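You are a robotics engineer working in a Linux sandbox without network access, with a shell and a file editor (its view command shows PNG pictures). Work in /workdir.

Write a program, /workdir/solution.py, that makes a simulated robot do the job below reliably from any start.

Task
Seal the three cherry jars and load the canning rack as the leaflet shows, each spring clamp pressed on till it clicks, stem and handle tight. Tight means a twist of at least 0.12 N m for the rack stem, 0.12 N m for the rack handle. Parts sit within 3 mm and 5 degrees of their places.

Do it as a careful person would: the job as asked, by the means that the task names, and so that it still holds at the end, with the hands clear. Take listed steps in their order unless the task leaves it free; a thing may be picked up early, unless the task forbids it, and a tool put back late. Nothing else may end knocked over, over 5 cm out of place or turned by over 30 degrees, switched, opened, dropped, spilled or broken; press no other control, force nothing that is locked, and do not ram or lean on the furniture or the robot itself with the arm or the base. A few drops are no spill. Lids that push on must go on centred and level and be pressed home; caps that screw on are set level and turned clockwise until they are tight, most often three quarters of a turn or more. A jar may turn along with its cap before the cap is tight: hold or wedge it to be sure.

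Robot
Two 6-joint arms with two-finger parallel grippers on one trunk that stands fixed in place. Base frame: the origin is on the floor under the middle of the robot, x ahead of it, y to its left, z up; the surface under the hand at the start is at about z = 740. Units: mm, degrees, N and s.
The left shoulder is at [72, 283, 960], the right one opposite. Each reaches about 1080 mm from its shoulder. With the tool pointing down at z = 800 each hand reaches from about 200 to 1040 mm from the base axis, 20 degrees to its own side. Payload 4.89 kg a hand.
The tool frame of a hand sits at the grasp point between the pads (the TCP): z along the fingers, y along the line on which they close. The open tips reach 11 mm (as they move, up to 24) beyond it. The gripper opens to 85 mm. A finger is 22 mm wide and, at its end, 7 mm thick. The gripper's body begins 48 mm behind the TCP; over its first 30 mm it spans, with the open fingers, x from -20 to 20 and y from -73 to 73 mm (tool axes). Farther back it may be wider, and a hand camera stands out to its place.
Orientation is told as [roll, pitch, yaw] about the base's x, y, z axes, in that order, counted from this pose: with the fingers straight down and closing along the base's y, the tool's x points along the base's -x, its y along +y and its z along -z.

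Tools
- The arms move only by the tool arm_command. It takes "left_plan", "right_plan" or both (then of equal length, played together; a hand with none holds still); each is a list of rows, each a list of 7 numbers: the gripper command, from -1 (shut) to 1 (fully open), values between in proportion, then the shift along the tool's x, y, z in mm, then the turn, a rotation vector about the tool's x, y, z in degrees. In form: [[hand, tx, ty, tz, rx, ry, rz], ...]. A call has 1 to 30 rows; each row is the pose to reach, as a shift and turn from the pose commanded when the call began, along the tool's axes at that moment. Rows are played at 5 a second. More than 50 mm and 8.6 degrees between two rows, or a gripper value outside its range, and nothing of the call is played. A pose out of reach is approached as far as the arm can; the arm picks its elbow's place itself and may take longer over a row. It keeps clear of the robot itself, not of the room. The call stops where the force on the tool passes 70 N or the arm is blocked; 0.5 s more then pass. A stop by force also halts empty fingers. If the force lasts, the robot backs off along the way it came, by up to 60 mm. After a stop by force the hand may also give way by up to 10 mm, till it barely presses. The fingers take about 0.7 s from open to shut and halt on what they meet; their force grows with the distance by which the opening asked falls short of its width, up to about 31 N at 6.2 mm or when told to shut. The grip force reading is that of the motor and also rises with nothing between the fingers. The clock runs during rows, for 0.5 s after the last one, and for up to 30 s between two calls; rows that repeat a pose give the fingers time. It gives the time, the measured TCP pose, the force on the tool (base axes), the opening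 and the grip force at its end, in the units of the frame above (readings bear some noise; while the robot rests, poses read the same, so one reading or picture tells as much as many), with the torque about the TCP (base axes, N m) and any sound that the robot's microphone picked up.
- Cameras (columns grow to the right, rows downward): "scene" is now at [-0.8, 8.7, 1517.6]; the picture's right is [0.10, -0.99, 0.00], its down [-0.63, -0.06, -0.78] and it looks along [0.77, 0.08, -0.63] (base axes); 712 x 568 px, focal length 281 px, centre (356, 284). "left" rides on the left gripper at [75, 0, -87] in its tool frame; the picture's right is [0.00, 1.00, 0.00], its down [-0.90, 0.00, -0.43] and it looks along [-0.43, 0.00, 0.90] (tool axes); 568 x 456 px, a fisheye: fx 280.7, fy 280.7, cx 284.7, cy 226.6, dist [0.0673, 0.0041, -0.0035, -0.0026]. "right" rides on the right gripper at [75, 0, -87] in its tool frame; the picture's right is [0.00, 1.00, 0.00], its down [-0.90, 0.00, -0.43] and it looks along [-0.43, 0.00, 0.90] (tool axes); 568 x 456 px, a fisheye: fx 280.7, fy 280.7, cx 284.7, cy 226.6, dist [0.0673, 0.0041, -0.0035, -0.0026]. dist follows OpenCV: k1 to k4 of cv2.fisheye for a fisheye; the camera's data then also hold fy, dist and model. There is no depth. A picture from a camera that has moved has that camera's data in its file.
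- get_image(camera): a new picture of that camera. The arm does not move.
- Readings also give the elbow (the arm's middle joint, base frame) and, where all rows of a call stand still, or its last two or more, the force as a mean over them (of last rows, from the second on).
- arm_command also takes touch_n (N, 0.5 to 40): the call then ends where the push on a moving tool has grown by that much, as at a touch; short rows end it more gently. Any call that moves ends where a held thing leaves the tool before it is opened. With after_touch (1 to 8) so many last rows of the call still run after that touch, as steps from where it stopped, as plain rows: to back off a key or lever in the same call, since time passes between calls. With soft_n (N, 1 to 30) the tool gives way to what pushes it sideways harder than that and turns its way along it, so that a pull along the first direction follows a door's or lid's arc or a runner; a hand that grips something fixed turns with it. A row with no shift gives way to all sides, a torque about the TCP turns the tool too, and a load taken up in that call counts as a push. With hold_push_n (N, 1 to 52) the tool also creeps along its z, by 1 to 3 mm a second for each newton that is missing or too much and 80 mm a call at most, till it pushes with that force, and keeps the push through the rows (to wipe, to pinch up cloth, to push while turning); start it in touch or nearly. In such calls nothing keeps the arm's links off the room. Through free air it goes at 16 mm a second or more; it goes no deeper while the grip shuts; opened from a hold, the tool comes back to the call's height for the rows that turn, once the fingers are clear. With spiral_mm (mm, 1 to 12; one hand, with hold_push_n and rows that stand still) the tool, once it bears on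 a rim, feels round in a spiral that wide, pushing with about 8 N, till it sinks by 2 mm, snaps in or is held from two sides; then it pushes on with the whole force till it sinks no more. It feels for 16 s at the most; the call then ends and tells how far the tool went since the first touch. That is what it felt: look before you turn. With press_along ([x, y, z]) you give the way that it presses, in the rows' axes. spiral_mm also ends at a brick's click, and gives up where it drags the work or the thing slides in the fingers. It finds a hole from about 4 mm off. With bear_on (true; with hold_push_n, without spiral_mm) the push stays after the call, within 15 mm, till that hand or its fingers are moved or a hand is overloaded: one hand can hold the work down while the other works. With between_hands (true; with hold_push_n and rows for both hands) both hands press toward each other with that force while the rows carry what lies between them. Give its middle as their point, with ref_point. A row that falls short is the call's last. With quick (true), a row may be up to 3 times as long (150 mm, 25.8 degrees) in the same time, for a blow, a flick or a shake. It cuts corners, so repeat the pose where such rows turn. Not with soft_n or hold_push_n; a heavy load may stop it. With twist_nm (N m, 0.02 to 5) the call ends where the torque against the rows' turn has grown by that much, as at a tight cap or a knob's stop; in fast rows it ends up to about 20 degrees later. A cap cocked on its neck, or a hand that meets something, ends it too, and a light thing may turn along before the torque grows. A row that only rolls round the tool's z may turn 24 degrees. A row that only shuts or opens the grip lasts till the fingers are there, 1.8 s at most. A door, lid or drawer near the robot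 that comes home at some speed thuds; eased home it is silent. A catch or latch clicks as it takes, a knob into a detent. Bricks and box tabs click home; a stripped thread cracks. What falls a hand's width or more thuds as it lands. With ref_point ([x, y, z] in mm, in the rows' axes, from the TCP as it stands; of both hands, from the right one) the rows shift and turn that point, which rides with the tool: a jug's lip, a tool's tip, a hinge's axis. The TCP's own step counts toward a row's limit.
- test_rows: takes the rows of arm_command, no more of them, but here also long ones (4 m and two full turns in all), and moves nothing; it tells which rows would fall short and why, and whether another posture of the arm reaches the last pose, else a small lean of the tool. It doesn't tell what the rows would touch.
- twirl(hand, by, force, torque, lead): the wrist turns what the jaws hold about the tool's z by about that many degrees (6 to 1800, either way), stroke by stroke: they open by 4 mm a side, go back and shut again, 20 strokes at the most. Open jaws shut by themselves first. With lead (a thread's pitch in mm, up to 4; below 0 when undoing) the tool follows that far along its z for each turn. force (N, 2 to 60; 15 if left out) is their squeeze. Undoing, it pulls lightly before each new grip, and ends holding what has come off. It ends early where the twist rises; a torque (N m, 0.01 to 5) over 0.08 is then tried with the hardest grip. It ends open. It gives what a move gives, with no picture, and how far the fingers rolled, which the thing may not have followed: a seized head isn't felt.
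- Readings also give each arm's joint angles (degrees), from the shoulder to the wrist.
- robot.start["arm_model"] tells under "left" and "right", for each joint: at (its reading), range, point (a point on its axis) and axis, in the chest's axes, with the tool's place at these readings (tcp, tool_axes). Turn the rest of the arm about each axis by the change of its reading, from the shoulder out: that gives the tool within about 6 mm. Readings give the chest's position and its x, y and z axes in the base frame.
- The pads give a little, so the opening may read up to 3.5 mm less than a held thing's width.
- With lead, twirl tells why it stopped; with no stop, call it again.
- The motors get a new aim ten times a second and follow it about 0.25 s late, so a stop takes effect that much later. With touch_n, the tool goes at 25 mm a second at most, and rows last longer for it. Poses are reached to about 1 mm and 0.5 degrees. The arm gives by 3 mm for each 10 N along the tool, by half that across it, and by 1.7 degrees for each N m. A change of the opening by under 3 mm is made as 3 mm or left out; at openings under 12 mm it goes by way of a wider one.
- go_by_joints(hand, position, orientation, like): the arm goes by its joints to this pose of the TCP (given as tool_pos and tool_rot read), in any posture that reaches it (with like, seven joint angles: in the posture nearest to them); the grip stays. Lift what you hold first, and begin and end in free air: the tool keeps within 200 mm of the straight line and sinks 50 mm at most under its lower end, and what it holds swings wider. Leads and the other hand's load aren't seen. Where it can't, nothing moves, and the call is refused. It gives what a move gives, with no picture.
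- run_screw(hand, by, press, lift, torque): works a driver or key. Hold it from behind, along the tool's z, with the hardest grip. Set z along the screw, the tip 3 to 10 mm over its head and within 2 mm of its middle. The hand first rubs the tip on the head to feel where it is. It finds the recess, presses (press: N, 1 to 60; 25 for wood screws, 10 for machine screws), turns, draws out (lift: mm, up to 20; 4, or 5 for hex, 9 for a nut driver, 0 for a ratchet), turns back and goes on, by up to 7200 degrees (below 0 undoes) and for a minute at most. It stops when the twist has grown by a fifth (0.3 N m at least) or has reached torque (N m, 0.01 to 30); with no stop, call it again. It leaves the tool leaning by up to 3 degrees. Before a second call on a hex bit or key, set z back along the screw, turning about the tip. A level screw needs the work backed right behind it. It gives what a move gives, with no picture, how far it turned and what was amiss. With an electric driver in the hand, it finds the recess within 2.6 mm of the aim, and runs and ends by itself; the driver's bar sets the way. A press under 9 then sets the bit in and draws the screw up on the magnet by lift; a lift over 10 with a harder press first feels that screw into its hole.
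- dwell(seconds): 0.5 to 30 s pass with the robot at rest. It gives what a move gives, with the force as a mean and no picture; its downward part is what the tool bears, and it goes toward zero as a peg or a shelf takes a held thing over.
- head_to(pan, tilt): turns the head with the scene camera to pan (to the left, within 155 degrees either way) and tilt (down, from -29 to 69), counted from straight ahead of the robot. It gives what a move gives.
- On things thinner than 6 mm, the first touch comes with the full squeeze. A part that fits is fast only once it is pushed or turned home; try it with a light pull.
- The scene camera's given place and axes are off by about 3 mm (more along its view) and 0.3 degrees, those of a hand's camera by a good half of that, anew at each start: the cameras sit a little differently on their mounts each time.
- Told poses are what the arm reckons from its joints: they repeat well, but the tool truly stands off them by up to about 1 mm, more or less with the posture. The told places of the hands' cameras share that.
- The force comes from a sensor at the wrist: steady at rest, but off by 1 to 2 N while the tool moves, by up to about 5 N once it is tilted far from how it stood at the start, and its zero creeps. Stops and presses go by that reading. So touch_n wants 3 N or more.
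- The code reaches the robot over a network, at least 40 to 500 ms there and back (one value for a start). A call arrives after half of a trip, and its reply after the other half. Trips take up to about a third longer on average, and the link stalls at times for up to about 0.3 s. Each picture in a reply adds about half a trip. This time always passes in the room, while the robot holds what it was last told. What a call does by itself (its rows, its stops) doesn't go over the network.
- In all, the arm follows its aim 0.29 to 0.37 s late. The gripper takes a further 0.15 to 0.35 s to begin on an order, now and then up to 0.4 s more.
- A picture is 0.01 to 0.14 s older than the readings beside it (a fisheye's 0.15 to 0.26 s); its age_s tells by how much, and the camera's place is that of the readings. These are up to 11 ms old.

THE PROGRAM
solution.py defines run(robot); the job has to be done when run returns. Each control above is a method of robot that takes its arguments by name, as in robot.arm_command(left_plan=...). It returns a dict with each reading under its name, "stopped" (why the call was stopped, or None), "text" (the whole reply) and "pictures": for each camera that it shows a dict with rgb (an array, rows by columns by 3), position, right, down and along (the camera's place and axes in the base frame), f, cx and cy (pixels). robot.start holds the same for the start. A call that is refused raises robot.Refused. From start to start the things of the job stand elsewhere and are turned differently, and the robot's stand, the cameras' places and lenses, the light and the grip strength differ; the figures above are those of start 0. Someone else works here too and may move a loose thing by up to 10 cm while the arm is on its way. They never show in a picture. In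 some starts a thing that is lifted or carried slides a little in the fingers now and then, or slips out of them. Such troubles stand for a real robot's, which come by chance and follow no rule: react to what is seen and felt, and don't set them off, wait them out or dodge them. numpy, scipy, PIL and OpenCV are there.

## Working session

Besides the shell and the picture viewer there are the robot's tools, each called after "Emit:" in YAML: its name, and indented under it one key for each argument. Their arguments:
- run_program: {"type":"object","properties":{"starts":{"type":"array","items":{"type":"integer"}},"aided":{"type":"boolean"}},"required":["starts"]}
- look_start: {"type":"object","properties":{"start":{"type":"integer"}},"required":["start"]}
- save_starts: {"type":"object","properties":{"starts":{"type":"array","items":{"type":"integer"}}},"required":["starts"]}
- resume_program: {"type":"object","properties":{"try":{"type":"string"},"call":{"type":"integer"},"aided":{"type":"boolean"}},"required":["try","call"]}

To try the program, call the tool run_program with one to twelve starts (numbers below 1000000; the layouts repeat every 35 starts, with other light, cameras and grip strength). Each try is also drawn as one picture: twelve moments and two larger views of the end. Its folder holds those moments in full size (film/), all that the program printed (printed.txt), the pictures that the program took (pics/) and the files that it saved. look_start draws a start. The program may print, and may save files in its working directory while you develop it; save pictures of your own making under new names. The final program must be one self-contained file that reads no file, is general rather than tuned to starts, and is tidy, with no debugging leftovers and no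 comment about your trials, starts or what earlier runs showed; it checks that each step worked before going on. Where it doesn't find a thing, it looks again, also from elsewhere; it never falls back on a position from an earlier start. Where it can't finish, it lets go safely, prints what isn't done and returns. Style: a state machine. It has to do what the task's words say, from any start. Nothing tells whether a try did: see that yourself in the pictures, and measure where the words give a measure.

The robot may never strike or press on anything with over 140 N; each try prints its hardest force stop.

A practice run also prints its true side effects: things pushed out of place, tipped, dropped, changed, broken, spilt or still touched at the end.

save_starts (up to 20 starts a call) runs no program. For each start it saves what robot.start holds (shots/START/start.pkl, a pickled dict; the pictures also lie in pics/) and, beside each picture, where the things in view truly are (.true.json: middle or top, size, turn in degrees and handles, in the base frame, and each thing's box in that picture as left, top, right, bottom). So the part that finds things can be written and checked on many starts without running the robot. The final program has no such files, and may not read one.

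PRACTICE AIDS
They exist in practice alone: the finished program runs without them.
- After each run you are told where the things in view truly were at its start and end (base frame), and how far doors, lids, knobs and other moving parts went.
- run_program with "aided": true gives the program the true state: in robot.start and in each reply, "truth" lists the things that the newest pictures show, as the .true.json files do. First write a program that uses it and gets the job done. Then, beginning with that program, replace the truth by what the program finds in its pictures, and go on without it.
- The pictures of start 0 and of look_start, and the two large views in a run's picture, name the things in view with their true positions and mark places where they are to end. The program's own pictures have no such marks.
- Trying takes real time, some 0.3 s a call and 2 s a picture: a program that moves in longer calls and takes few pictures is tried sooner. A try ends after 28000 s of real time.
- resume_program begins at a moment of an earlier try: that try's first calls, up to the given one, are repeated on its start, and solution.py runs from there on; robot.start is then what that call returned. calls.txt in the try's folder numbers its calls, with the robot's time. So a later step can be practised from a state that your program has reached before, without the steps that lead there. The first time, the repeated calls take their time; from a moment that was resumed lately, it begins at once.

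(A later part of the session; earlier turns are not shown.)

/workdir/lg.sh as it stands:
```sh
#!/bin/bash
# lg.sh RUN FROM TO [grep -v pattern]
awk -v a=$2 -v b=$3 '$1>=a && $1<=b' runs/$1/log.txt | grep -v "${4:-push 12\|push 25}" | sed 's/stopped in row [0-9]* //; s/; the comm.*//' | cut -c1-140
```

Emit:
run_program:
  starts: [4,16,19,25,22,6]
  aided: true

```text
start 4: the program ran to its end; ended at 835 s after 470 calls; force stops 0; side effects: none; picture: runs/024_start4/film.png
truly, at the start (base frame, mm): canning rack middle [826.0, 13.0, 752.0], turned 11.0 degrees; cherry jar middle [531.0, 371.0, 777.0], turned 87.0 degrees; rubber ring middle [721.0, 305.0, 757.0], turned 180.0 degrees; glass lid middle [734.0, 187.0, 753.0], turned -37.0 degrees; cherry jar middle [806.0, 416.0, 785.0], turned 27.0 degrees; rubber ring middle [821.0, 305.0, 757.0], turned 180.0 degrees; glass lid middle [828.0, 183.0, 753.0], turned -27.0 degrees; cherry jar middle [925.0, 390.0, 785.0], turned -90.0 degrees; rubber ring middle [921.0, 305.0, 757.0], turned 180.0 degrees; glass lid middle [925.0, 217.0, 753.0], turned -90.0 degrees; retainer wheel middle [754.0, -329.0, 754.0], turned 89.0 degrees; spring clamp middle [697.0, -176.0, 755.0], turned -159.0 degrees; spring clamp middle [770.0, -210.0, 768.0], turned -90.0 degrees; spring clamp middle [982.0, -320.0, 752.0], turned 92.0 degrees; rack stem middle [925.0, -210.0, 802.0], turned -90.0 degrees; rack handle middle [955.0, -431.0, 757.0], turned -159.0 degrees
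truly, at the end (base frame, mm): canning rack middle [604.0, 14.0, 752.0], turned -35.0 degrees; cherry jar middle [531.0, 371.0, 777.0], turned 87.0 degrees; rubber ring middle [659.0, 256.0, 746.0], turned -179.0 degrees; glass lid middle [734.0, 187.0, 753.0], turned -37.0 degrees; cherry jar middle [806.0, 416.0, 785.0], turned 27.0 degrees; rubber ring middle [821.0, 305.0, 757.0], turned 180.0 degrees; glass lid middle [828.0, 183.0, 753.0], turned -27.0 degrees; cherry jar middle [925.0, 390.0, 785.0], turned -90.0 degrees; rubber ring middle [921.0, 305.0, 757.0], turned 180.0 degrees; glass lid middle [925.0, 217.0, 753.0], turned -90.0 degrees; retainer wheel middle [604.0, 14.0, 844.0], turned 85.0 degrees; spring clamp middle [697.0, -176.0, 755.0], turned -159.0 degrees; spring clamp middle [770.0, -210.0, 768.0], turned -90.0 degrees; spring clamp middle [982.0, -320.0, 752.0], turned 92.0 degrees; rack stem middle [604.0, 14.0, 806.0], turned -95.0 degrees; rack handle middle [604.0, 14.0, 867.0], turned -118.0 degrees
truly, parts that move: kitchen door lever turns from 0 (shut) to 40 (open) degrees: -0 at the start, -0 to -0 on the way, -0 at the end
While seating the jars: there is no room to put the ring down.
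While seating the jars: there is no room to put the ring down.
While seating the jars: there is no room to take the ring.
While seating the jars: there is no room to take the ring.
While setting the handle on: the handle is no longer where it was.

start 16: the program ran to its end; ended at 1892 s after 1069 calls; force stops 0; side effects: none; picture: runs/024_start16/film.png
truly, at the start (base frame, mm): canning rack middle [818.0, -10.0, 752.0], turned -22.0 degrees; cherry jar middle [727.0, 422.0, 785.0], turned -105.0 degrees; rubber ring middle [721.0, 305.0, 757.0], turned 180.0 degrees; glass lid middle [740.0, 172.0, 753.0], turned -37.0 degrees; cherry jar middle [825.0, 390.0, 785.0], turned -90.0 degrees; rubber ring middle [821.0, 305.0, 757.0], turned 180.0 degrees; glass lid middle [825.0, 217.0, 753.0], turned -90.0 degrees; cherry jar middle [925.0, 390.0, 785.0], turned -90.0 degrees; rubber ring middle [921.0, 305.0, 757.0], turned 180.0 degrees; glass lid middle [938.0, 209.0, 753.0], turned 12.0 degrees; retainer wheel middle [717.0, -401.0, 754.0], turned 31.0 degrees; spring clamp middle [715.0, -210.0, 768.0], turned -90.0 degrees; spring clamp middle [770.0, -210.0, 768.0], turned -90.0 degrees; spring clamp middle [954.0, -347.0, 755.0], turned 16.0 degrees; rack stem middle [925.0, -210.0, 802.0], turned -90.0 degrees; rack handle middle [987.0, -290.0, 757.0], turned -112.0 degrees
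truly, at the end (base frame, mm): canning rack middle [603.0, 10.0, 752.0], turned -33.0 degrees; cherry jar middle [727.0, 422.0, 785.0], turned -105.0 degrees; rubber ring middle [660.0, 304.0, 746.0], turned 180.0 degrees; glass lid middle [740.0, 172.0, 753.0], turned -37.0 degrees; cherry jar middle [825.0, 390.0, 785.0], turned -90.0 degrees; rubber ring middle [821.0, 305.0, 757.0], turned 180.0 degrees; glass lid middle [825.0, 217.0, 753.0], turned -90.0 degrees; cherry jar middle [925.0, 390.0, 785.0], turned -90.0 degrees; rubber ring middle [921.0, 305.0, 757.0], turned 180.0 degrees; glass lid middle [938.0, 209.0, 753.0], turned 12.0 degrees; retainer wheel middle [602.0, -72.0, 755.0], turned 2.0 degrees; spring clamp middle [715.0, -210.0, 768.0], turned -90.0 degrees; spring clamp middle [770.0, -210.0, 768.0], turned -90.0 degrees; spring clamp middle [954.0, -347.0, 755.0], turned 16.0 degrees; rack stem middle [603.0, 10.0, 806.0], turned -93.0 degrees; rack handle middle [987.0, -290.0, 757.0], turned -112.0 degrees
While seating the jars: there is no room to put the ring down.
While seating the jars: there is no room to put the ring down.
While seating the jars: there is no room to take the ring.
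While seating the jars: there is no room to take the ring.
While putting the wheel on: the wheel slipped out of the fingers.
While putting the wheel on: no wheel is to be found.
While putting the wheel on: no wheel is to be found.
While putting the wheel on: no wheel is to be found.
While putting the wheel on: no wheel is to be found.
While putting the wheel on: no wheel is to be found.
Not done: putting the wheel on, setting the handle on, screwing the handle tight, checking the loaded rack

start 19: the program ran to its end; ended at 905 s after 512 calls; force stops 0; side effects: none; picture: runs/024_start19/film.png
truly, at the start (base frame, mm): canning rack middle [806.0, 57.0, 752.0], turned -94.0 degrees; cherry jar middle [653.0, 437.0, 781.0], turned -7.0 degrees; rubber ring middle [721.0, 355.0, 757.0], turned 180.0 degrees; glass lid middle [725.0, 267.0, 753.0], turned -90.0 degrees; cherry jar middle [831.0, 460.0, 785.0], turned 75.0 degrees; rubber ring middle [821.0, 355.0, 757.0], turned 180.0 degrees; glass lid middle [822.0, 245.0, 753.0], turned -173.0 degrees; cherry jar middle [949.0, 446.0, 785.0], turned 158.0 degrees; rubber ring middle [921.0, 355.0, 757.0], turned 180.0 degrees; glass lid middle [916.0, 217.0, 752.0], turned -6.0 degrees; retainer wheel middle [731.0, -303.0, 754.0], turned -45.0 degrees; spring clamp middle [732.0, -98.0, 753.0], turned 117.0 degrees; spring clamp middle [819.0, -187.0, 755.0], turned -38.0 degrees; spring clamp middle [826.0, -128.0, 755.0], turned 164.0 degrees; rack stem middle [925.0, -160.0, 802.0], turned -90.0 degrees; rack handle middle [1052.0, -362.0, 756.0], turned -109.0 degrees
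truly, at the end (base frame, mm): canning rack middle [605.0, 56.0, 752.0], turned -163.0 degrees; cherry jar middle [653.0, 437.0, 781.0], turned -7.0 degrees; rubber ring middle [723.0, 355.0, 757.0], turned 180.0 degrees; glass lid middle [725.0, 267.0, 753.0], turned -90.0 degrees; cherry jar middle [831.0, 460.0, 785.0], turned 75.0 degrees; rubber ring middle [821.0, 355.0, 757.0], turned 180.0 degrees; glass lid middle [822.0, 245.0, 753.0], turned -173.0 degrees; cherry jar middle [949.0, 446.0, 785.0], turned 158.0 degrees; rubber ring middle [921.0, 355.0, 757.0], turned 180.0 degrees; glass lid middle [916.0, 217.0, 752.0], turned -6.0 degrees; retainer wheel middle [605.0, 55.0, 844.0], turned -43.0 degrees; spring clamp middle [732.0, -98.0, 753.0], turned 117.0 degrees; spring clamp middle [819.0, -187.0, 755.0], turned -38.0 degrees; spring clamp middle [826.0, -128.0, 755.0], turned 164.0 degrees; rack stem middle [605.0, 56.0, 806.0], turned -103.0 degrees; rack handle middle [605.0, 56.0, 867.0], turned 97.0 degrees
While seating the jars: the fingers did not close on the ring.
While seating the jars: the left arm was stopped: stopped in row 3 (left hand): the held thing left the tool; the commanded pose is now the measured one.
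While seating the jars: the fingers did not close on the ring.
While seating the jars: the fingers did not close on the ring.

start 25: the program ran to its end; ended at 1003 s after 462 calls; force stops 0; side effects: none; picture: runs/024_start25/film.png
truly, at the start (base frame, mm): canning rack middle [793.0, 69.0, 752.0], turned 17.0 degrees; cherry jar middle [601.0, 438.0, 777.0], turned -97.0 degrees; rubber ring middle [721.0, 355.0, 757.0], turned 180.0 degrees; glass lid middle [725.0, 267.0, 753.0], turned -90.0 degrees; cherry jar middle [795.0, 453.0, 785.0], turned 58.0 degrees; rubber ring middle [821.0, 355.0, 757.0], turned 180.0 degrees; glass lid middle [825.0, 267.0, 753.0], turned -90.0 degrees; cherry jar middle [944.0, 468.0, 785.0], turned -179.0 degrees; rubber ring middle [921.0, 355.0, 757.0], turned 180.0 degrees; glass lid middle [925.0, 267.0, 753.0], turned -90.0 degrees; retainer wheel middle [733.0, -337.0, 754.0], turned -96.0 degrees; spring clamp middle [717.0, -112.0, 755.0], turned 9.0 degrees; spring clamp middle [860.0, -215.0, 755.0], turned 19.0 degrees; spring clamp middle [871.0, -140.0, 755.0], turned 93.0 degrees; rack stem middle [925.0, -160.0, 802.0], turned -90.0 degrees; rack handle middle [952.0, -450.0, 756.0], turned 42.0 degrees
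truly, at the end (base frame, mm): canning rack middle [608.0, 57.0, 752.0], turned -36.0 degrees; cherry jar middle [601.0, 438.0, 777.0], turned -97.0 degrees; rubber ring middle [658.0, 302.0, 746.0], turned 179.0 degrees; glass lid middle [725.0, 267.0, 753.0], turned -90.0 degrees; cherry jar middle [795.0, 453.0, 785.0], turned 58.0 degrees; rubber ring middle [821.0, 355.0, 757.0], turned 180.0 degrees; glass lid middle [825.0, 267.0, 753.0], turned -90.0 degrees; cherry jar middle [944.0, 468.0, 785.0], turned -179.0 degrees; rubber ring middle [921.0, 355.0, 757.0], turned 180.0 degrees; glass lid middle [925.0, 267.0, 753.0], turned -90.0 degrees; retainer wheel middle [608.0, 57.0, 844.0], turned -97.0 degrees; spring clamp middle [717.0, -112.0, 755.0], turned 9.0 degrees; spring clamp middle [860.0, -215.0, 755.0], turned 19.0 degrees; spring clamp middle [871.0, -140.0, 755.0], turned 93.0 degrees; rack stem middle [608.0, 57.0, 806.0], turned -112.0 degrees; rack handle middle [608.0, 57.0, 867.0], turned 166.0 degrees
While seating the jars: there is no room to put the ring down.
While seating the jars: there is no room to put the ring down.
While seating the jars: the ring slipped out of the fingers.
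While seating the jars: there is no room to take the ring.
While seating the jars: there is no room to take the ring.

start 22: the program ran to its end; ended at 799 s after 440 calls; force stops 0; side effects: none; picture: runs/024_start22/film.png
truly, at the start (base frame, mm): canning rack middle [720.0, 134.0, 752.0], turned 81.0 degrees; cherry jar middle [459.0, 480.0, 777.0], turned -44.0 degrees; rubber ring middle [671.0, 455.0, 757.0], turned 180.0 degrees; glass lid middle [560.0, 547.0, 745.0], turned -73.0 degrees; cherry jar middle [776.0, 574.0, 785.0], turned 75.0 degrees; rubber ring middle [771.0, 455.0, 757.0], turned 180.0 degrees; glass lid middle [793.0, 317.0, 752.0], turned -27.0 degrees; cherry jar middle [914.0, 579.0, 785.0], turned -53.0 degrees; rubber ring middle [871.0, 455.0, 757.0], turned 180.0 degrees; glass lid middle [875.0, 367.0, 753.0], turned -90.0 degrees; retainer wheel middle [685.0, -218.0, 754.0], turned 171.0 degrees; spring clamp middle [682.0, -11.0, 755.0], turned 149.0 degrees; spring clamp middle [853.0, -133.0, 755.0], turned 167.0 degrees; spring clamp middle [781.0, -122.0, 755.0], turned -100.0 degrees; rack stem middle [875.0, -60.0, 802.0], turned -90.0 degrees; rack handle middle [784.0, -280.0, 757.0], turned -87.0 degrees
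truly, at the end (base frame, mm): canning rack middle [557.0, 161.0, 752.0], turned 85.0 degrees; cherry jar middle [459.0, 480.0, 777.0], turned -44.0 degrees; rubber ring middle [611.0, 405.0, 746.0], turned -180.0 degrees; glass lid middle [560.0, 547.0, 745.0], turned -73.0 degrees; cherry jar middle [776.0, 574.0, 785.0], turned 75.0 degrees; rubber ring middle [771.0, 455.0, 757.0], turned 180.0 degrees; glass lid middle [793.0, 317.0, 752.0], turned -27.0 degrees; cherry jar middle [914.0, 579.0, 785.0], turned -53.0 degrees; rubber ring middle [871.0, 455.0, 757.0], turned 180.0 degrees; glass lid middle [875.0, 367.0, 753.0], turned -90.0 degrees; retainer wheel middle [556.0, 161.0, 844.0], turned 145.0 degrees; spring clamp middle [682.0, -11.0, 755.0], turned 149.0 degrees; spring clamp middle [853.0, -133.0, 755.0], turned 167.0 degrees; spring clamp middle [781.0, -122.0, 755.0], turned -100.0 degrees; rack stem middle [557.0, 161.0, 806.0], turned -95.0 degrees; rack handle middle [557.0, 161.0, 867.0], turned -45.0 degrees
While seating the jars: there is no room to put the ring down.
While seating the jars: there is no room to put the ring down.
While seating the jars: there is no room to take the ring.
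While seating the jars: there is no room to take the ring.

start 6: the program ran to its end; ended at 1157 s after 710 calls; force stops 0; side effects: none; picture: runs/024_start6/film.png
truly, at the start (base frame, mm): canning rack middle [827.0, 24.0, 752.0], turned -98.0 degrees; cherry jar middle [700.0, 451.0, 785.0], turned -128.0 degrees; rubber ring middle [719.0, 346.0, 757.0], turned 180.0 degrees; glass lid middle [723.0, 258.0, 753.0], turned -90.0 degrees; cherry jar middle [823.0, 431.0, 785.0], turned -90.0 degrees; rubber ring middle [819.0, 346.0, 757.0], turned 180.0 degrees; glass lid middle [809.0, 231.0, 753.0], turned -149.0 degrees; cherry jar middle [960.0, 469.0, 785.0], turned 3.0 degrees; rubber ring middle [919.0, 346.0, 757.0], turned 180.0 degrees; glass lid middle [907.0, 221.0, 753.0], turned 54.0 degrees; retainer wheel middle [764.0, -345.0, 754.0], turned 81.0 degrees; spring clamp middle [715.0, -160.0, 768.0], turned -90.0 degrees; spring clamp middle [770.0, -160.0, 768.0], turned -90.0 degrees; spring clamp middle [910.0, -225.0, 755.0], turned -29.0 degrees; rack stem middle [925.0, -160.0, 802.0], turned -90.0 degrees; rack handle middle [912.0, -317.0, 764.0], turned 31.0 degrees
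truly, at the end (base frame, mm): canning rack middle [607.0, 56.0, 752.0], turned -157.0 degrees; cherry jar middle [700.0, 451.0, 785.0], turned -128.0 degrees; rubber ring middle [658.0, 345.0, 746.0], turned 180.0 degrees; glass lid middle [723.0, 258.0, 753.0], turned -90.0 degrees; cherry jar middle [823.0, 431.0, 785.0], turned -90.0 degrees; rubber ring middle [819.0, 346.0, 757.0], turned 180.0 degrees; glass lid middle [809.0, 231.0, 753.0], turned -149.0 degrees; cherry jar middle [960.0, 469.0, 785.0], turned 3.0 degrees; rubber ring middle [919.0, 346.0, 757.0], turned 180.0 degrees; glass lid middle [907.0, 221.0, 753.0], turned 54.0 degrees; retainer wheel middle [607.0, 57.0, 844.0], turned 23.0 degrees; spring clamp middle [715.0, -160.0, 768.0], turned -90.0 degrees; spring clamp middle [770.0, -160.0, 768.0], turned -90.0 degrees; spring clamp middle [910.0, -225.0, 755.0], turned -29.0 degrees; rack stem middle [607.0, 56.0, 806.0], turned -97.0 degrees; rack handle middle [607.0, 56.0, 867.0], turned 20.0 degrees
While seating the jars: there is no room to put the ring down.
While seating the jars: there is no room to put the ring down.
While seating the jars: there is no room to take the ring.
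While seating the jars: there is no room to take the ring.
While putting the wheel on: the wheel does not sit right.
While putting the wheel on: the wheel does not sit right.
While putting the wheel on: the wheel does not sit right.
```

```bash
cd /workdir; F='push 12\|lens\|touch\|release'; ./lg.sh 024_start19 150 330 "$F" | grep -v "push 20" | cut -c1-120 | head -42; echo; ./lg.sh 024_start6 330 720 "$F" | grep "confirm\|probe\|INSERT\|push 20\|check" | cut -c1-150; echo;  ./lg.sh 024_start4 280 720 "$F" | cut -c1-130 | tail -42
```

```text
 150   STOP (right hand): the torque grew by the amount asked
 167   STOP (right hand): the torque grew by the amount asked
 174 == JARS t 330
 181  seen #41 ring [725.  354.9 756. ] t0 y180 s0.63
 186  seen #42 ring [724.9 354.9 756. ] t0 y180 s0.67
 186 GRASP ring hold 0 lean 0 cost 16 roll 7
 190 PRINT While seating the jars: the fingers did not close on the ring.
 191   STOP (left hand): the held thing left the tool
 191 PRINT While seating the jars: the left arm was stopped: (left hand): the held thing left the tool
 191 == JARS t 360
 215 stock ja54 ja51 ja50 ri70 ri57 ri56 li70 li68 li68
 218  seen #53 ring [725.3 354.4 756. ] t0 y177 s0.62
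 223  seen #54 ring [725.2 354.4 756. ] t0 y177 s0.67
 223 GRASP ring hold 0 lean 0 cost 16 roll 9
 227 PRINT While seating the jars: the fingers did not close on the ring.
 228 == JARS t 422
 250 stock ja43 ja43 ri72 ri65 ri62 li63 li56 li54
 253  seen #65 ring [725.8 354.7 756. ] t0 y178 s0.62
 258  seen #66 ring [725.8 354.7 756. ] t0 y178 s0.67
 258 GRASP ring hold 0 lean 0 cost 16 roll 9
 270 PRINT While seating the jars: the fingers did not close on the ring.
 271 == JARS t 500
 271 == WHEEL t 500
 276  seen #67 wheel [ 731.4 -304.   748. ] t0 y15 s0.70
 279  seen #68 wheel [ 731.3 -304.1  748. ] t0 y15 s0.68
 279 GRASP wheel hold 0 lean 0 cost 8 roll -2
 286  grasped op 24.1 err [ 0.   0.5 29.5]
 291 INSERT #70 wheel [605.3  57.  838.5] t0 y25 s0.00 jar 
 301   probe gap -0.12 off [-0.3  0.4]
 307  confirm #72 wheel seated 0.72 [ 0.  -0.3 -1.4] free 0.74 [ 0.1 -0.2 -1.3] t1 dyaw 0 rack [605.5  56.8] 115
 307 == HANDLE t 550
 311  seen #73 handle [1054.2 -363.   772. ] t180 y7 s0.48
 314  seen #74 handle [1054.  -363.5  772. ] t180 y9 s0.52
 314 GRASP handle hold 0 lean 45 cost 38 roll -141
 319  grasped op 39.1 err [-0.7  0.2 29.6]
 330  seen #75 handle [ 571.4 -259.4  759.3] t90 y10 s0.57

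 353 INSERT #85 wheel [607.5  55.6 838.5] t0 y34 s0.00 jar 
 366   probe gap 18.11 off [-0.3 -0. ]
 372   probe gap 18.91 off [-0.8 -0.3]
 376   probe gap 18.21 off [-0.4  0.4]
 384   probe gap -1.29 off [0.3 0.2]
 390  confirm #87 wheel seated 0.66 [ 0.4  0.  -1.2] free 0.74 [ 0.4  0.2 -1. ] t1 dyaw 8 rack [607.6  55.9] 124
 443 INSERT #101 wheel [607.3  55.6 838.5] t0 y-26 s0.00 jar 
 449   probe gap 19.21 off [ 0.  -0.1]
 455   probe gap 19.11 off [-0. -0.]
 467   probe gap 20.71 off [0.  0.8]
 472   probe gap 19.72 off [-0.4 -0.2]
 483   probe gap -1.39 off [ 0.7 -0.3]
 489  confirm #103 wheel seated 0.63 [ 0.   0.6 -1.3] free 0.71 [-0.1  0.5 -1.3] t1 dyaw 10 rack [607.1  55.5] 124
 527 INSERT #117 wheel [607.6  55.5 838.5] t0 y-26 s0.00 jar 
 532   probe gap -0.8 off [0.4 0.4]
 538  confirm #119 wheel seated 0.74 [ 0.2  0.5 -1.1] free 0.75 [ 0.3  0.4 -1. ] t1 dyaw 0 rack [607.5  55.4] 124
 556 INSERT #123 handle [607.4  55.5 855. ] t0 y4 s0.00 jar 
 569   probe gap 4.19 off [0.3 0.6]
 577   probe gap 4.59 off [0.1 0.2]
 581   probe gap 0.49 off [-0.2 -0.5]
 587  confirm #125 handle seated 0.69 [-0.4 -0.  -0.4] free 0.69 [-0.4 -0.1 -0.7] t1 dyaw 1 rack [607.4  55.7] 124
 614   push 20 rows 5 [606.1  54.9 891.4] roll -16 F [-4.3  0.7 21. ] M [-8.  2.  5.] op 38.8
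 615   push 20 rows 5 [606.1  55.1 891.2] roll -15 F [-4.4  1.1 20.6] M [-8. -3.  9.] op 38.8
 616   push 20 rows 5 [606.2  55.  891.1] roll -15 F [-3.7  0.5 18.2] M [-5. -1. 14.] op 38.4
 617   push 20 rows 5 [606.2  55.2 891. ] roll -14 F [-4.1  0.4 20.1] M [ 1.  3. 16.] op 38.4
 618   push 20 rows 5 [606.4  55.2 890.7] roll -13 F [-3.4 -0.2 20.4] M [10. 19. 13.] op 38.4
 619   push 20 rows 5 [606.4  55.1 890.5] roll -12 F [-4.   0.2 20.4] M [-7.  5. 21.] op 38.1
 620   push 20 rows 5 [606.4  55.2 890.5] roll -12 F [-3.9  0.4 20.1] M [-4.  4. 23.] op 38.1
 621   push 20 rows 5 [606.3  55.1 890.5] roll -11 F [-2.9  0.5 18.7] M [-8. 14. 20.] op 38.1
 622   push 20 rows 5 [606.3  55.1 890.4] roll -10 F [-3.   0.1 19.2] M [-2.  5. 21.] op 38.1
 623   push 20 rows 5 [606.4  55.1 890.4] roll -9 F [-4.4 -0.7 21.3] M [-3. -7. 23.] op 38.1
 624   push 20 rows 5 [606.3  55.  890.3] roll -8 F [-3.8  0.4 19.1] M [-3.  2. 21.] op 38.1
 625   push 20 rows 5 [606.3  55.  890.3] roll -8 F [-3.5  0.4 20.6] M [-8.  9. 19.] op 38.1
 631   push 20 rows 5 [607.4  55.8 887.9] roll -149 F [-3.9 -2.3 18.7] M [-18.  17.  20.] op 38.8
 632   push 20 rows 5 [607.4  55.8 887.9] roll -149 F [-3.8 -2.4 20.1] M [-25.  26.  18.] op 38.8
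 633   push 20 rows 5 [607.4  55.8 887.9] roll -147 F [-4.5 -3.1 19.6] M [-14.   7.  21.] op 38.8
 634   push 20 rows 5 [607.4  55.8 887.9] roll -147 F [-4.8 -2.9 20. ] M [-17.  10.  22.] op 38.8
 635   push 20 rows 5 [607.3  55.8 887.9] roll -146 F [-4.4 -2.7 19.8] M [-20.  17.  22.] op 38.4
 636   push 20 rows 5 [607.4  55.8 887.9] roll -145 F [-5.2 -3.9 19.9] M [ 1. -4. 22.] op 38.4
 637   push 20 rows 5 [607.4  55.8 887.9] roll -144 F [-4.8 -3.4 20.4] M [-5. 10. 21.] op 38.4
 638   push 20 rows 5 [607.4  55.7 887.9] roll -144 F [-4.7 -3.  20.2] M [-19.  14.  20.] op 38.4
 639   push 20 rows 5 [607.3  55.7 887.9] roll -143 F [-4.5 -2.5 20. ] M [-23.  18.  17.] op 38.4
 640   push 20 rows 5 [607.4  55.7 887.9] roll -142 F [-5.3 -2.5 19.8] M [-23.  -3.  19.] op 38.4
 641   push 20 rows 5 [607.4  55.7 887.9] roll -141 F [-5.  -2.4 19.9] M [-22.   8.  22.] op 38.4
 642   push 20 rows 5 [607.3  55.7 887.9] roll -140 F [-4.5 -2.5 20.4] M [-22.  15.  22.] op 38.4
 648   push 20 rows 5 [607.5  56.1 886.6] roll -139 F [-5.1  0.5 18.9] M [-13.   1.  19.] op 39.4
 649   push 20 rows 5 [607.8  56.1 886. ] roll -138 F [-5.3  0.5 19.3] M [-9. -5. 22.] op 39.4
 650   push 20 rows 5 [607.7  56.1 885.9] roll -137 F [-5.2  0.3 19.6] M [-17.   5.  21.] op 39.4
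 651   push 20 rows 5 [607.8  56.  885.8] roll -136 F [-5.9  0.3 19.8] M [-16.  -3.  23.] op 39.4
 652   push 20 rows 5 [607.8  56.1 885.7] roll -136 F [-5.4 -0.5 20.3] M [-9. -5. 22.] op 39.4
 653   push 20 rows 5 [607.8  56.  885.7] roll -135 F [-5.1  0.3 19.6] M [-17.  10.  20.] op 39.4
 654   push 20 rows 5 [607.7  56.1 885.7] roll -134 F [-5.1 -2.1 20.8] M [-20.  11.  20.] op 39.4
 655   push 20 rows 5 [607.8  56.  885.6] roll -133 F [-5.3  0.1 20.2] M [-12.  -6.  19.] op 39.4
 656   push 20 rows 5 [607.8  56.1 885.6] roll -133 F [-5.2 -2.5 20.7] M [-14.   9.  22.] op 39.4
 657   push 20 rows 5 [607.7  56.  885.6] roll -132 F [-4.6 -0.7 18.3] M [ 5.  8. 21.] op 39.4
 658   push 20 rows 5 [607.8  56.  885.5] roll -131 F [-5.3 -0.7 20.4] M [-3. -5. 18.] op 39.4
 659   push 20 rows 5 [607.8  56.  885.5] roll -130 F [-4.7 -3.1 20.6] M [-6. 16. 18.] op 39.4
 665   push 20 rows 5 [607.6  56.2 888.1] roll -129 F [-3.4 -1.7 18.7] M [-28.  20.  10.] op 40.1
 666   push 20 rows 5 [607.5  56.2 888.1] roll -128 F [-3.2 -2.3 20.9] M [-22.  27.  18.] op 40.1
 667   push 20 rows 5 [607.5  56.3 888.1] roll -127 F [-2.5 -1.9 18.5] M [-23.  30.  15.] op 40.1
 668   push 20 rows 5 [607.6  56.1 887.8] roll -127 F [-3.1 -1.8 20.2] M [-38.  24.  20.] op 40.1
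 669   push 20 rows 5 [607.6  56.2 887.8] roll -125 F [-3.2 -2.1 20.1] M [-24.  31.  20.] op 40.1
 670   push 20 rows 5 [607.6  56.1 887.8] roll -125 F [-3.4 -2.2 19.5] M [-37.  23.  21.] op 40.1
 671   push 20 rows 5 [607.6  56.1 887.7] roll -124 F [-3.4 -2.  20.4] M [-32.  24.  20.] op 40.1
 672   push 20 rows 5 [607.6  56.1 887.7] roll -123 F [-3.6 -1.9 20.3] M [-32.  26.  19.] op 40.1
 673   push 20 rows 5 [607.6  56.2 887.7] roll -123 F [-3.7 -2.2 20.4] M [-25.  25.  20.] op 40.1
 674   push 20 rows 5 [607.5  56.2 887.7] roll -122 F [-3.  -1.8 19. ] M [-24.  25.  20.] op 40.1
 675   push 20 rows 5 [607.5  56.2 887.7] roll -121 F [-3.6 -0.9 20.6] M [-34.  23.  20.] op 40.1
 676   push 20 rows 5 [607.6  56.2 887.6] roll -120 F [-3.7 -1.7 20.3] M [-28.  22.  24.] op 40.1
 690   push 20 rows 5 [607.8  56.5 890.4] roll -154 F [-3.1 -2.5 18.6] M [-13.  21.  12.] op 40.1
 691   push 20 rows 5 [607.7  56.5 890.5] roll -154 F [-2.9 -2.  19. ] M [-21.  23.  22.] op 40.1
 692   push 20 rows 5 [607.8  56.5 890.5] roll -153 F [-3.9 -2.  20.7] M [-17.  18.  20.] op 40.1
 693   push 20 rows 5 [607.7  56.5 890.5] roll -152 F [-3.4 -2.4 18.8] M [-10.  17.  20.] op 40.1
 694   push 20 rows 5 [607.7  56.4 890.4] roll -151 F [-3.5 -2.1 20.8] M [-20.  23.  20.] op 40.1
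 695   push 20 rows 5 [607.8  56.3 890.4] roll -150 F [-3.5 -1.4 18.8] M [-39.   4.  21.] op 40.1
 696   push 20 rows 5 [607.7  56.4 890.4] roll -150 F [-3.5 -2.1 21. ] M [-20.  23.  19.] op 40.1
 697   push 20 rows 5 [607.7  56.4 890.4] roll -149 F [-3.6 -2.1 21.2] M [-19.  21.  19.] op 40.1
 698   push 20 rows 5 [607.8  56.4 890.4] roll -148 F [-3.5 -2.1 19.2] M [-19.  10.  15.] op 40.1
 699   push 20 rows 5 [607.7  56.4 890.4] roll -147 F [-3.6 -1.7 21. ] M [-26.  20.  20.] op 40.1
 700   push 20 rows 5 [607.8  56.4 890.3] roll -147 F [-3.  -1.6 20.9] M [-30.  25.  40.] op 39.4
 706  check wheel [608.2  56.8 837.4] t1 y-37 s0.63 want wheel [608.   56.6 838.5] t0 y-37 s0.00

 323  grasped op 40.0 err [ 0.4 -0.  29.8]
 334  seen #74 handle [ 569.7 -283.   740. ] t0 y19 s0.70
 337  seen #75 NOT handle [ 569.7 -283.   740. ] t0 y19 s0.70
 337 PRINT While setting the handle on: the handle is no longer where it was.
 338 == HANDLE t 598
 362 stock ha60 cl61 cl56 cl54
 366  seen #86 handle [ 569.4 -282.7  740. ] t0 y19 s0.66
 369  seen #87 handle [ 569.1 -282.7  740. ] t0 y21 s0.60
 369 GRASP handle hold 0 lean 0 cost 8 roll 0
 374  grasped op 38.8 err [-0.3 -0.5 29.6]
 380 INSERT #89 handle [604.3  14.1 855. ] t0 y18 s0.00 jar 
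 393   probe gap 0.39 off [-0.4 -1. ]
 399  confirm #91 handle seated 0.62 [ 0.1  0.  -0.7] free 0.64 [ 0.2  0.1 -0.9] t1 dyaw -1 rack [604.2  14.1] 118
 399 == HANDLE_TIGHT t 674
 430   STOP (right hand): the torque grew by the amount asked
 431   push 20 rows 5 [605.1  13.1 891.2] roll 1 F [-4.7 -3.8 20.6] M [-1. 13. -4.] op 39.6
 432   push 20 rows 5 [605.   13.1 891.2] roll 2 F [-4.2 -3.9 18.5] M [ 3.  8. 19.] op 39.6
 433   push 20 rows 5 [605.1  13.1 891.2] roll 2 F [-5.1 -4.2 20.3] M [ 4. -6. 21.] op 39.6
 434   push 20 rows 5 [605.   13.1 891.2] roll 3 F [-4.9 -4.1 20.5] M [ 0.  8. 21.] op 39.6
 435   push 20 rows 5 [605.1  13.1 891.2] roll 4 F [-5.1 -4.2 20.4] M [ 3. -6. 21.] op 39.6
 436   push 20 rows 5 [605.1  13.1 891.2] roll 5 F [-4.7 -4.  20.1] M [-2. 11. 20.] op 39.6
 437   push 20 rows 5 [605.1  13.1 891.2] roll 6 F [-5.  -4.  20.4] M [ 1. -6. 21.] op 39.6
 438   push 20 rows 5 [605.1  13.1 891.2] roll 6 F [-4.6 -3.9 18.2] M [ 7.  4. 20.] op 39.6
 439   push 20 rows 5 [605.1  13.1 891.2] roll 7 F [-4.2 -3.6 18.3] M [ 0.  8. 23.] op 39.6
 440   push 20 rows 5 [605.1  13.1 891.2] roll 8 F [-5.  -3.9 20.6] M [-4. 11. 22.] op 39.6
 441   push 20 rows 5 [605.1  13.1 891.2] roll 9 F [-4.1 -3.4 18.4] M [-3. 10. 20.] op 39.6
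 442   push 20 rows 5 [605.1  13.1 891.2] roll 10 F [-4.9 -3.8 20.7] M [ 0. 11. 21.] op 39.6
 446   STOP (right hand): the torque grew by the amount asked
 447   push 20 rows 5 [603.6  14.  880.9] roll -132 F [-5.3 -0.7 19.9] M [-1.  9. -3.] op 39.6
 448   push 20 rows 5 [603.5  14.1 880.9] roll -132 F [-4.7 -2.7 20.1] M [-4. 14. 22.] op 39.6
 449   push 20 rows 5 [603.6  14.1 880.9] roll -131 F [-5.6 -1.1 19.7] M [10. -8. 20.] op 39.6
 450   push 20 rows 5 [603.6  14.  880.9] roll -130 F [-5.3 -0.9 19.7] M [ 4. 14. 17.] op 39.6
 451   push 20 rows 5 [603.8  14.2 880.9] roll -129 F [-4.5 -3.1 19.9] M [ 1. 16. 19.] op 39.6
 452   push 20 rows 5 [603.8  14.3 880.9] roll -129 F [-4.8 -3.  19.9] M [-2. 12. 19.] op 39.6
 453   push 20 rows 5 [603.9  14.2 880.9] roll -128 F [-5.5 -0.9 19.4] M [10. -5. 16.] op 39.6
 454   push 20 rows 5 [603.9  14.2 880.9] roll -127 F [-5.3 -0.9 20.1] M [ 2. 11. 19.] op 39.6
 455   push 20 rows 5 [604.   14.3 880.9] roll -126 F [-5.8 -3.2 20.2] M [  3. -13.  20.] op 39.6
 456   push 20 rows 5 [603.9  14.2 880.9] roll -126 F [-5.5 -0.6 19.9] M [-1.  7. 19.] op 39.6
 457   push 20 rows 5 [603.9  14.2 880.8] roll -125 F [-5.5 -0.7 20.1] M [-2.  3. 43.] op 39.6
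 460 == CHECK t 820
 467  check wheel [603.5  15.9 837.8] t1 y25 s0.58 want wheel [604.2  15.3 838.5] t0 y25 s0.00
 470 END t 835 pics 95 cpu 104
```

```bash
cd /workdir && ls && wc -l src/*.py && cat mk.sh lg.sh
```

```text
__pycache__
dev
exp
lg.sh
mk.sh
pics
runs
shots
solution.py
src
src_v1
start0
tab.py
v
   84 src/10_head.py
  131 src/20_arm.py
  122 src/30_camera.py
  226 src/40_fit.py
  118 src/45_parts.py
   82 src/50_rack.py
  279 src/55_find.py
  168 src/60_plan.py
  273 src/70_bench.py
  370 src/80_job.py
 1853 total
#!/bin/bash
# mk.sh [final | RUN CALL]
cd /workdir; if [ "$1" = final ]; then cat src/*.py > solution.py; else cat src/*.py exp/dev.py > solution.py; [ -n "$2" ] && sed -i "s/^RESUME=None/RESUME=('$1',$2)/" solution.py; fi; python3 -m py_compile solution.py
#!/bin/bash
# lg.sh RUN FROM TO [grep -v pattern]
awk -v a=$2 -v b=$3 '$1>=a && $1<=b' runs/$1/log.txt | grep -v "${4:-push 12\|push 25}" | sed 's/stopped in row [0-9]* //; s/; the comm.*//' | cut -c1-140
```

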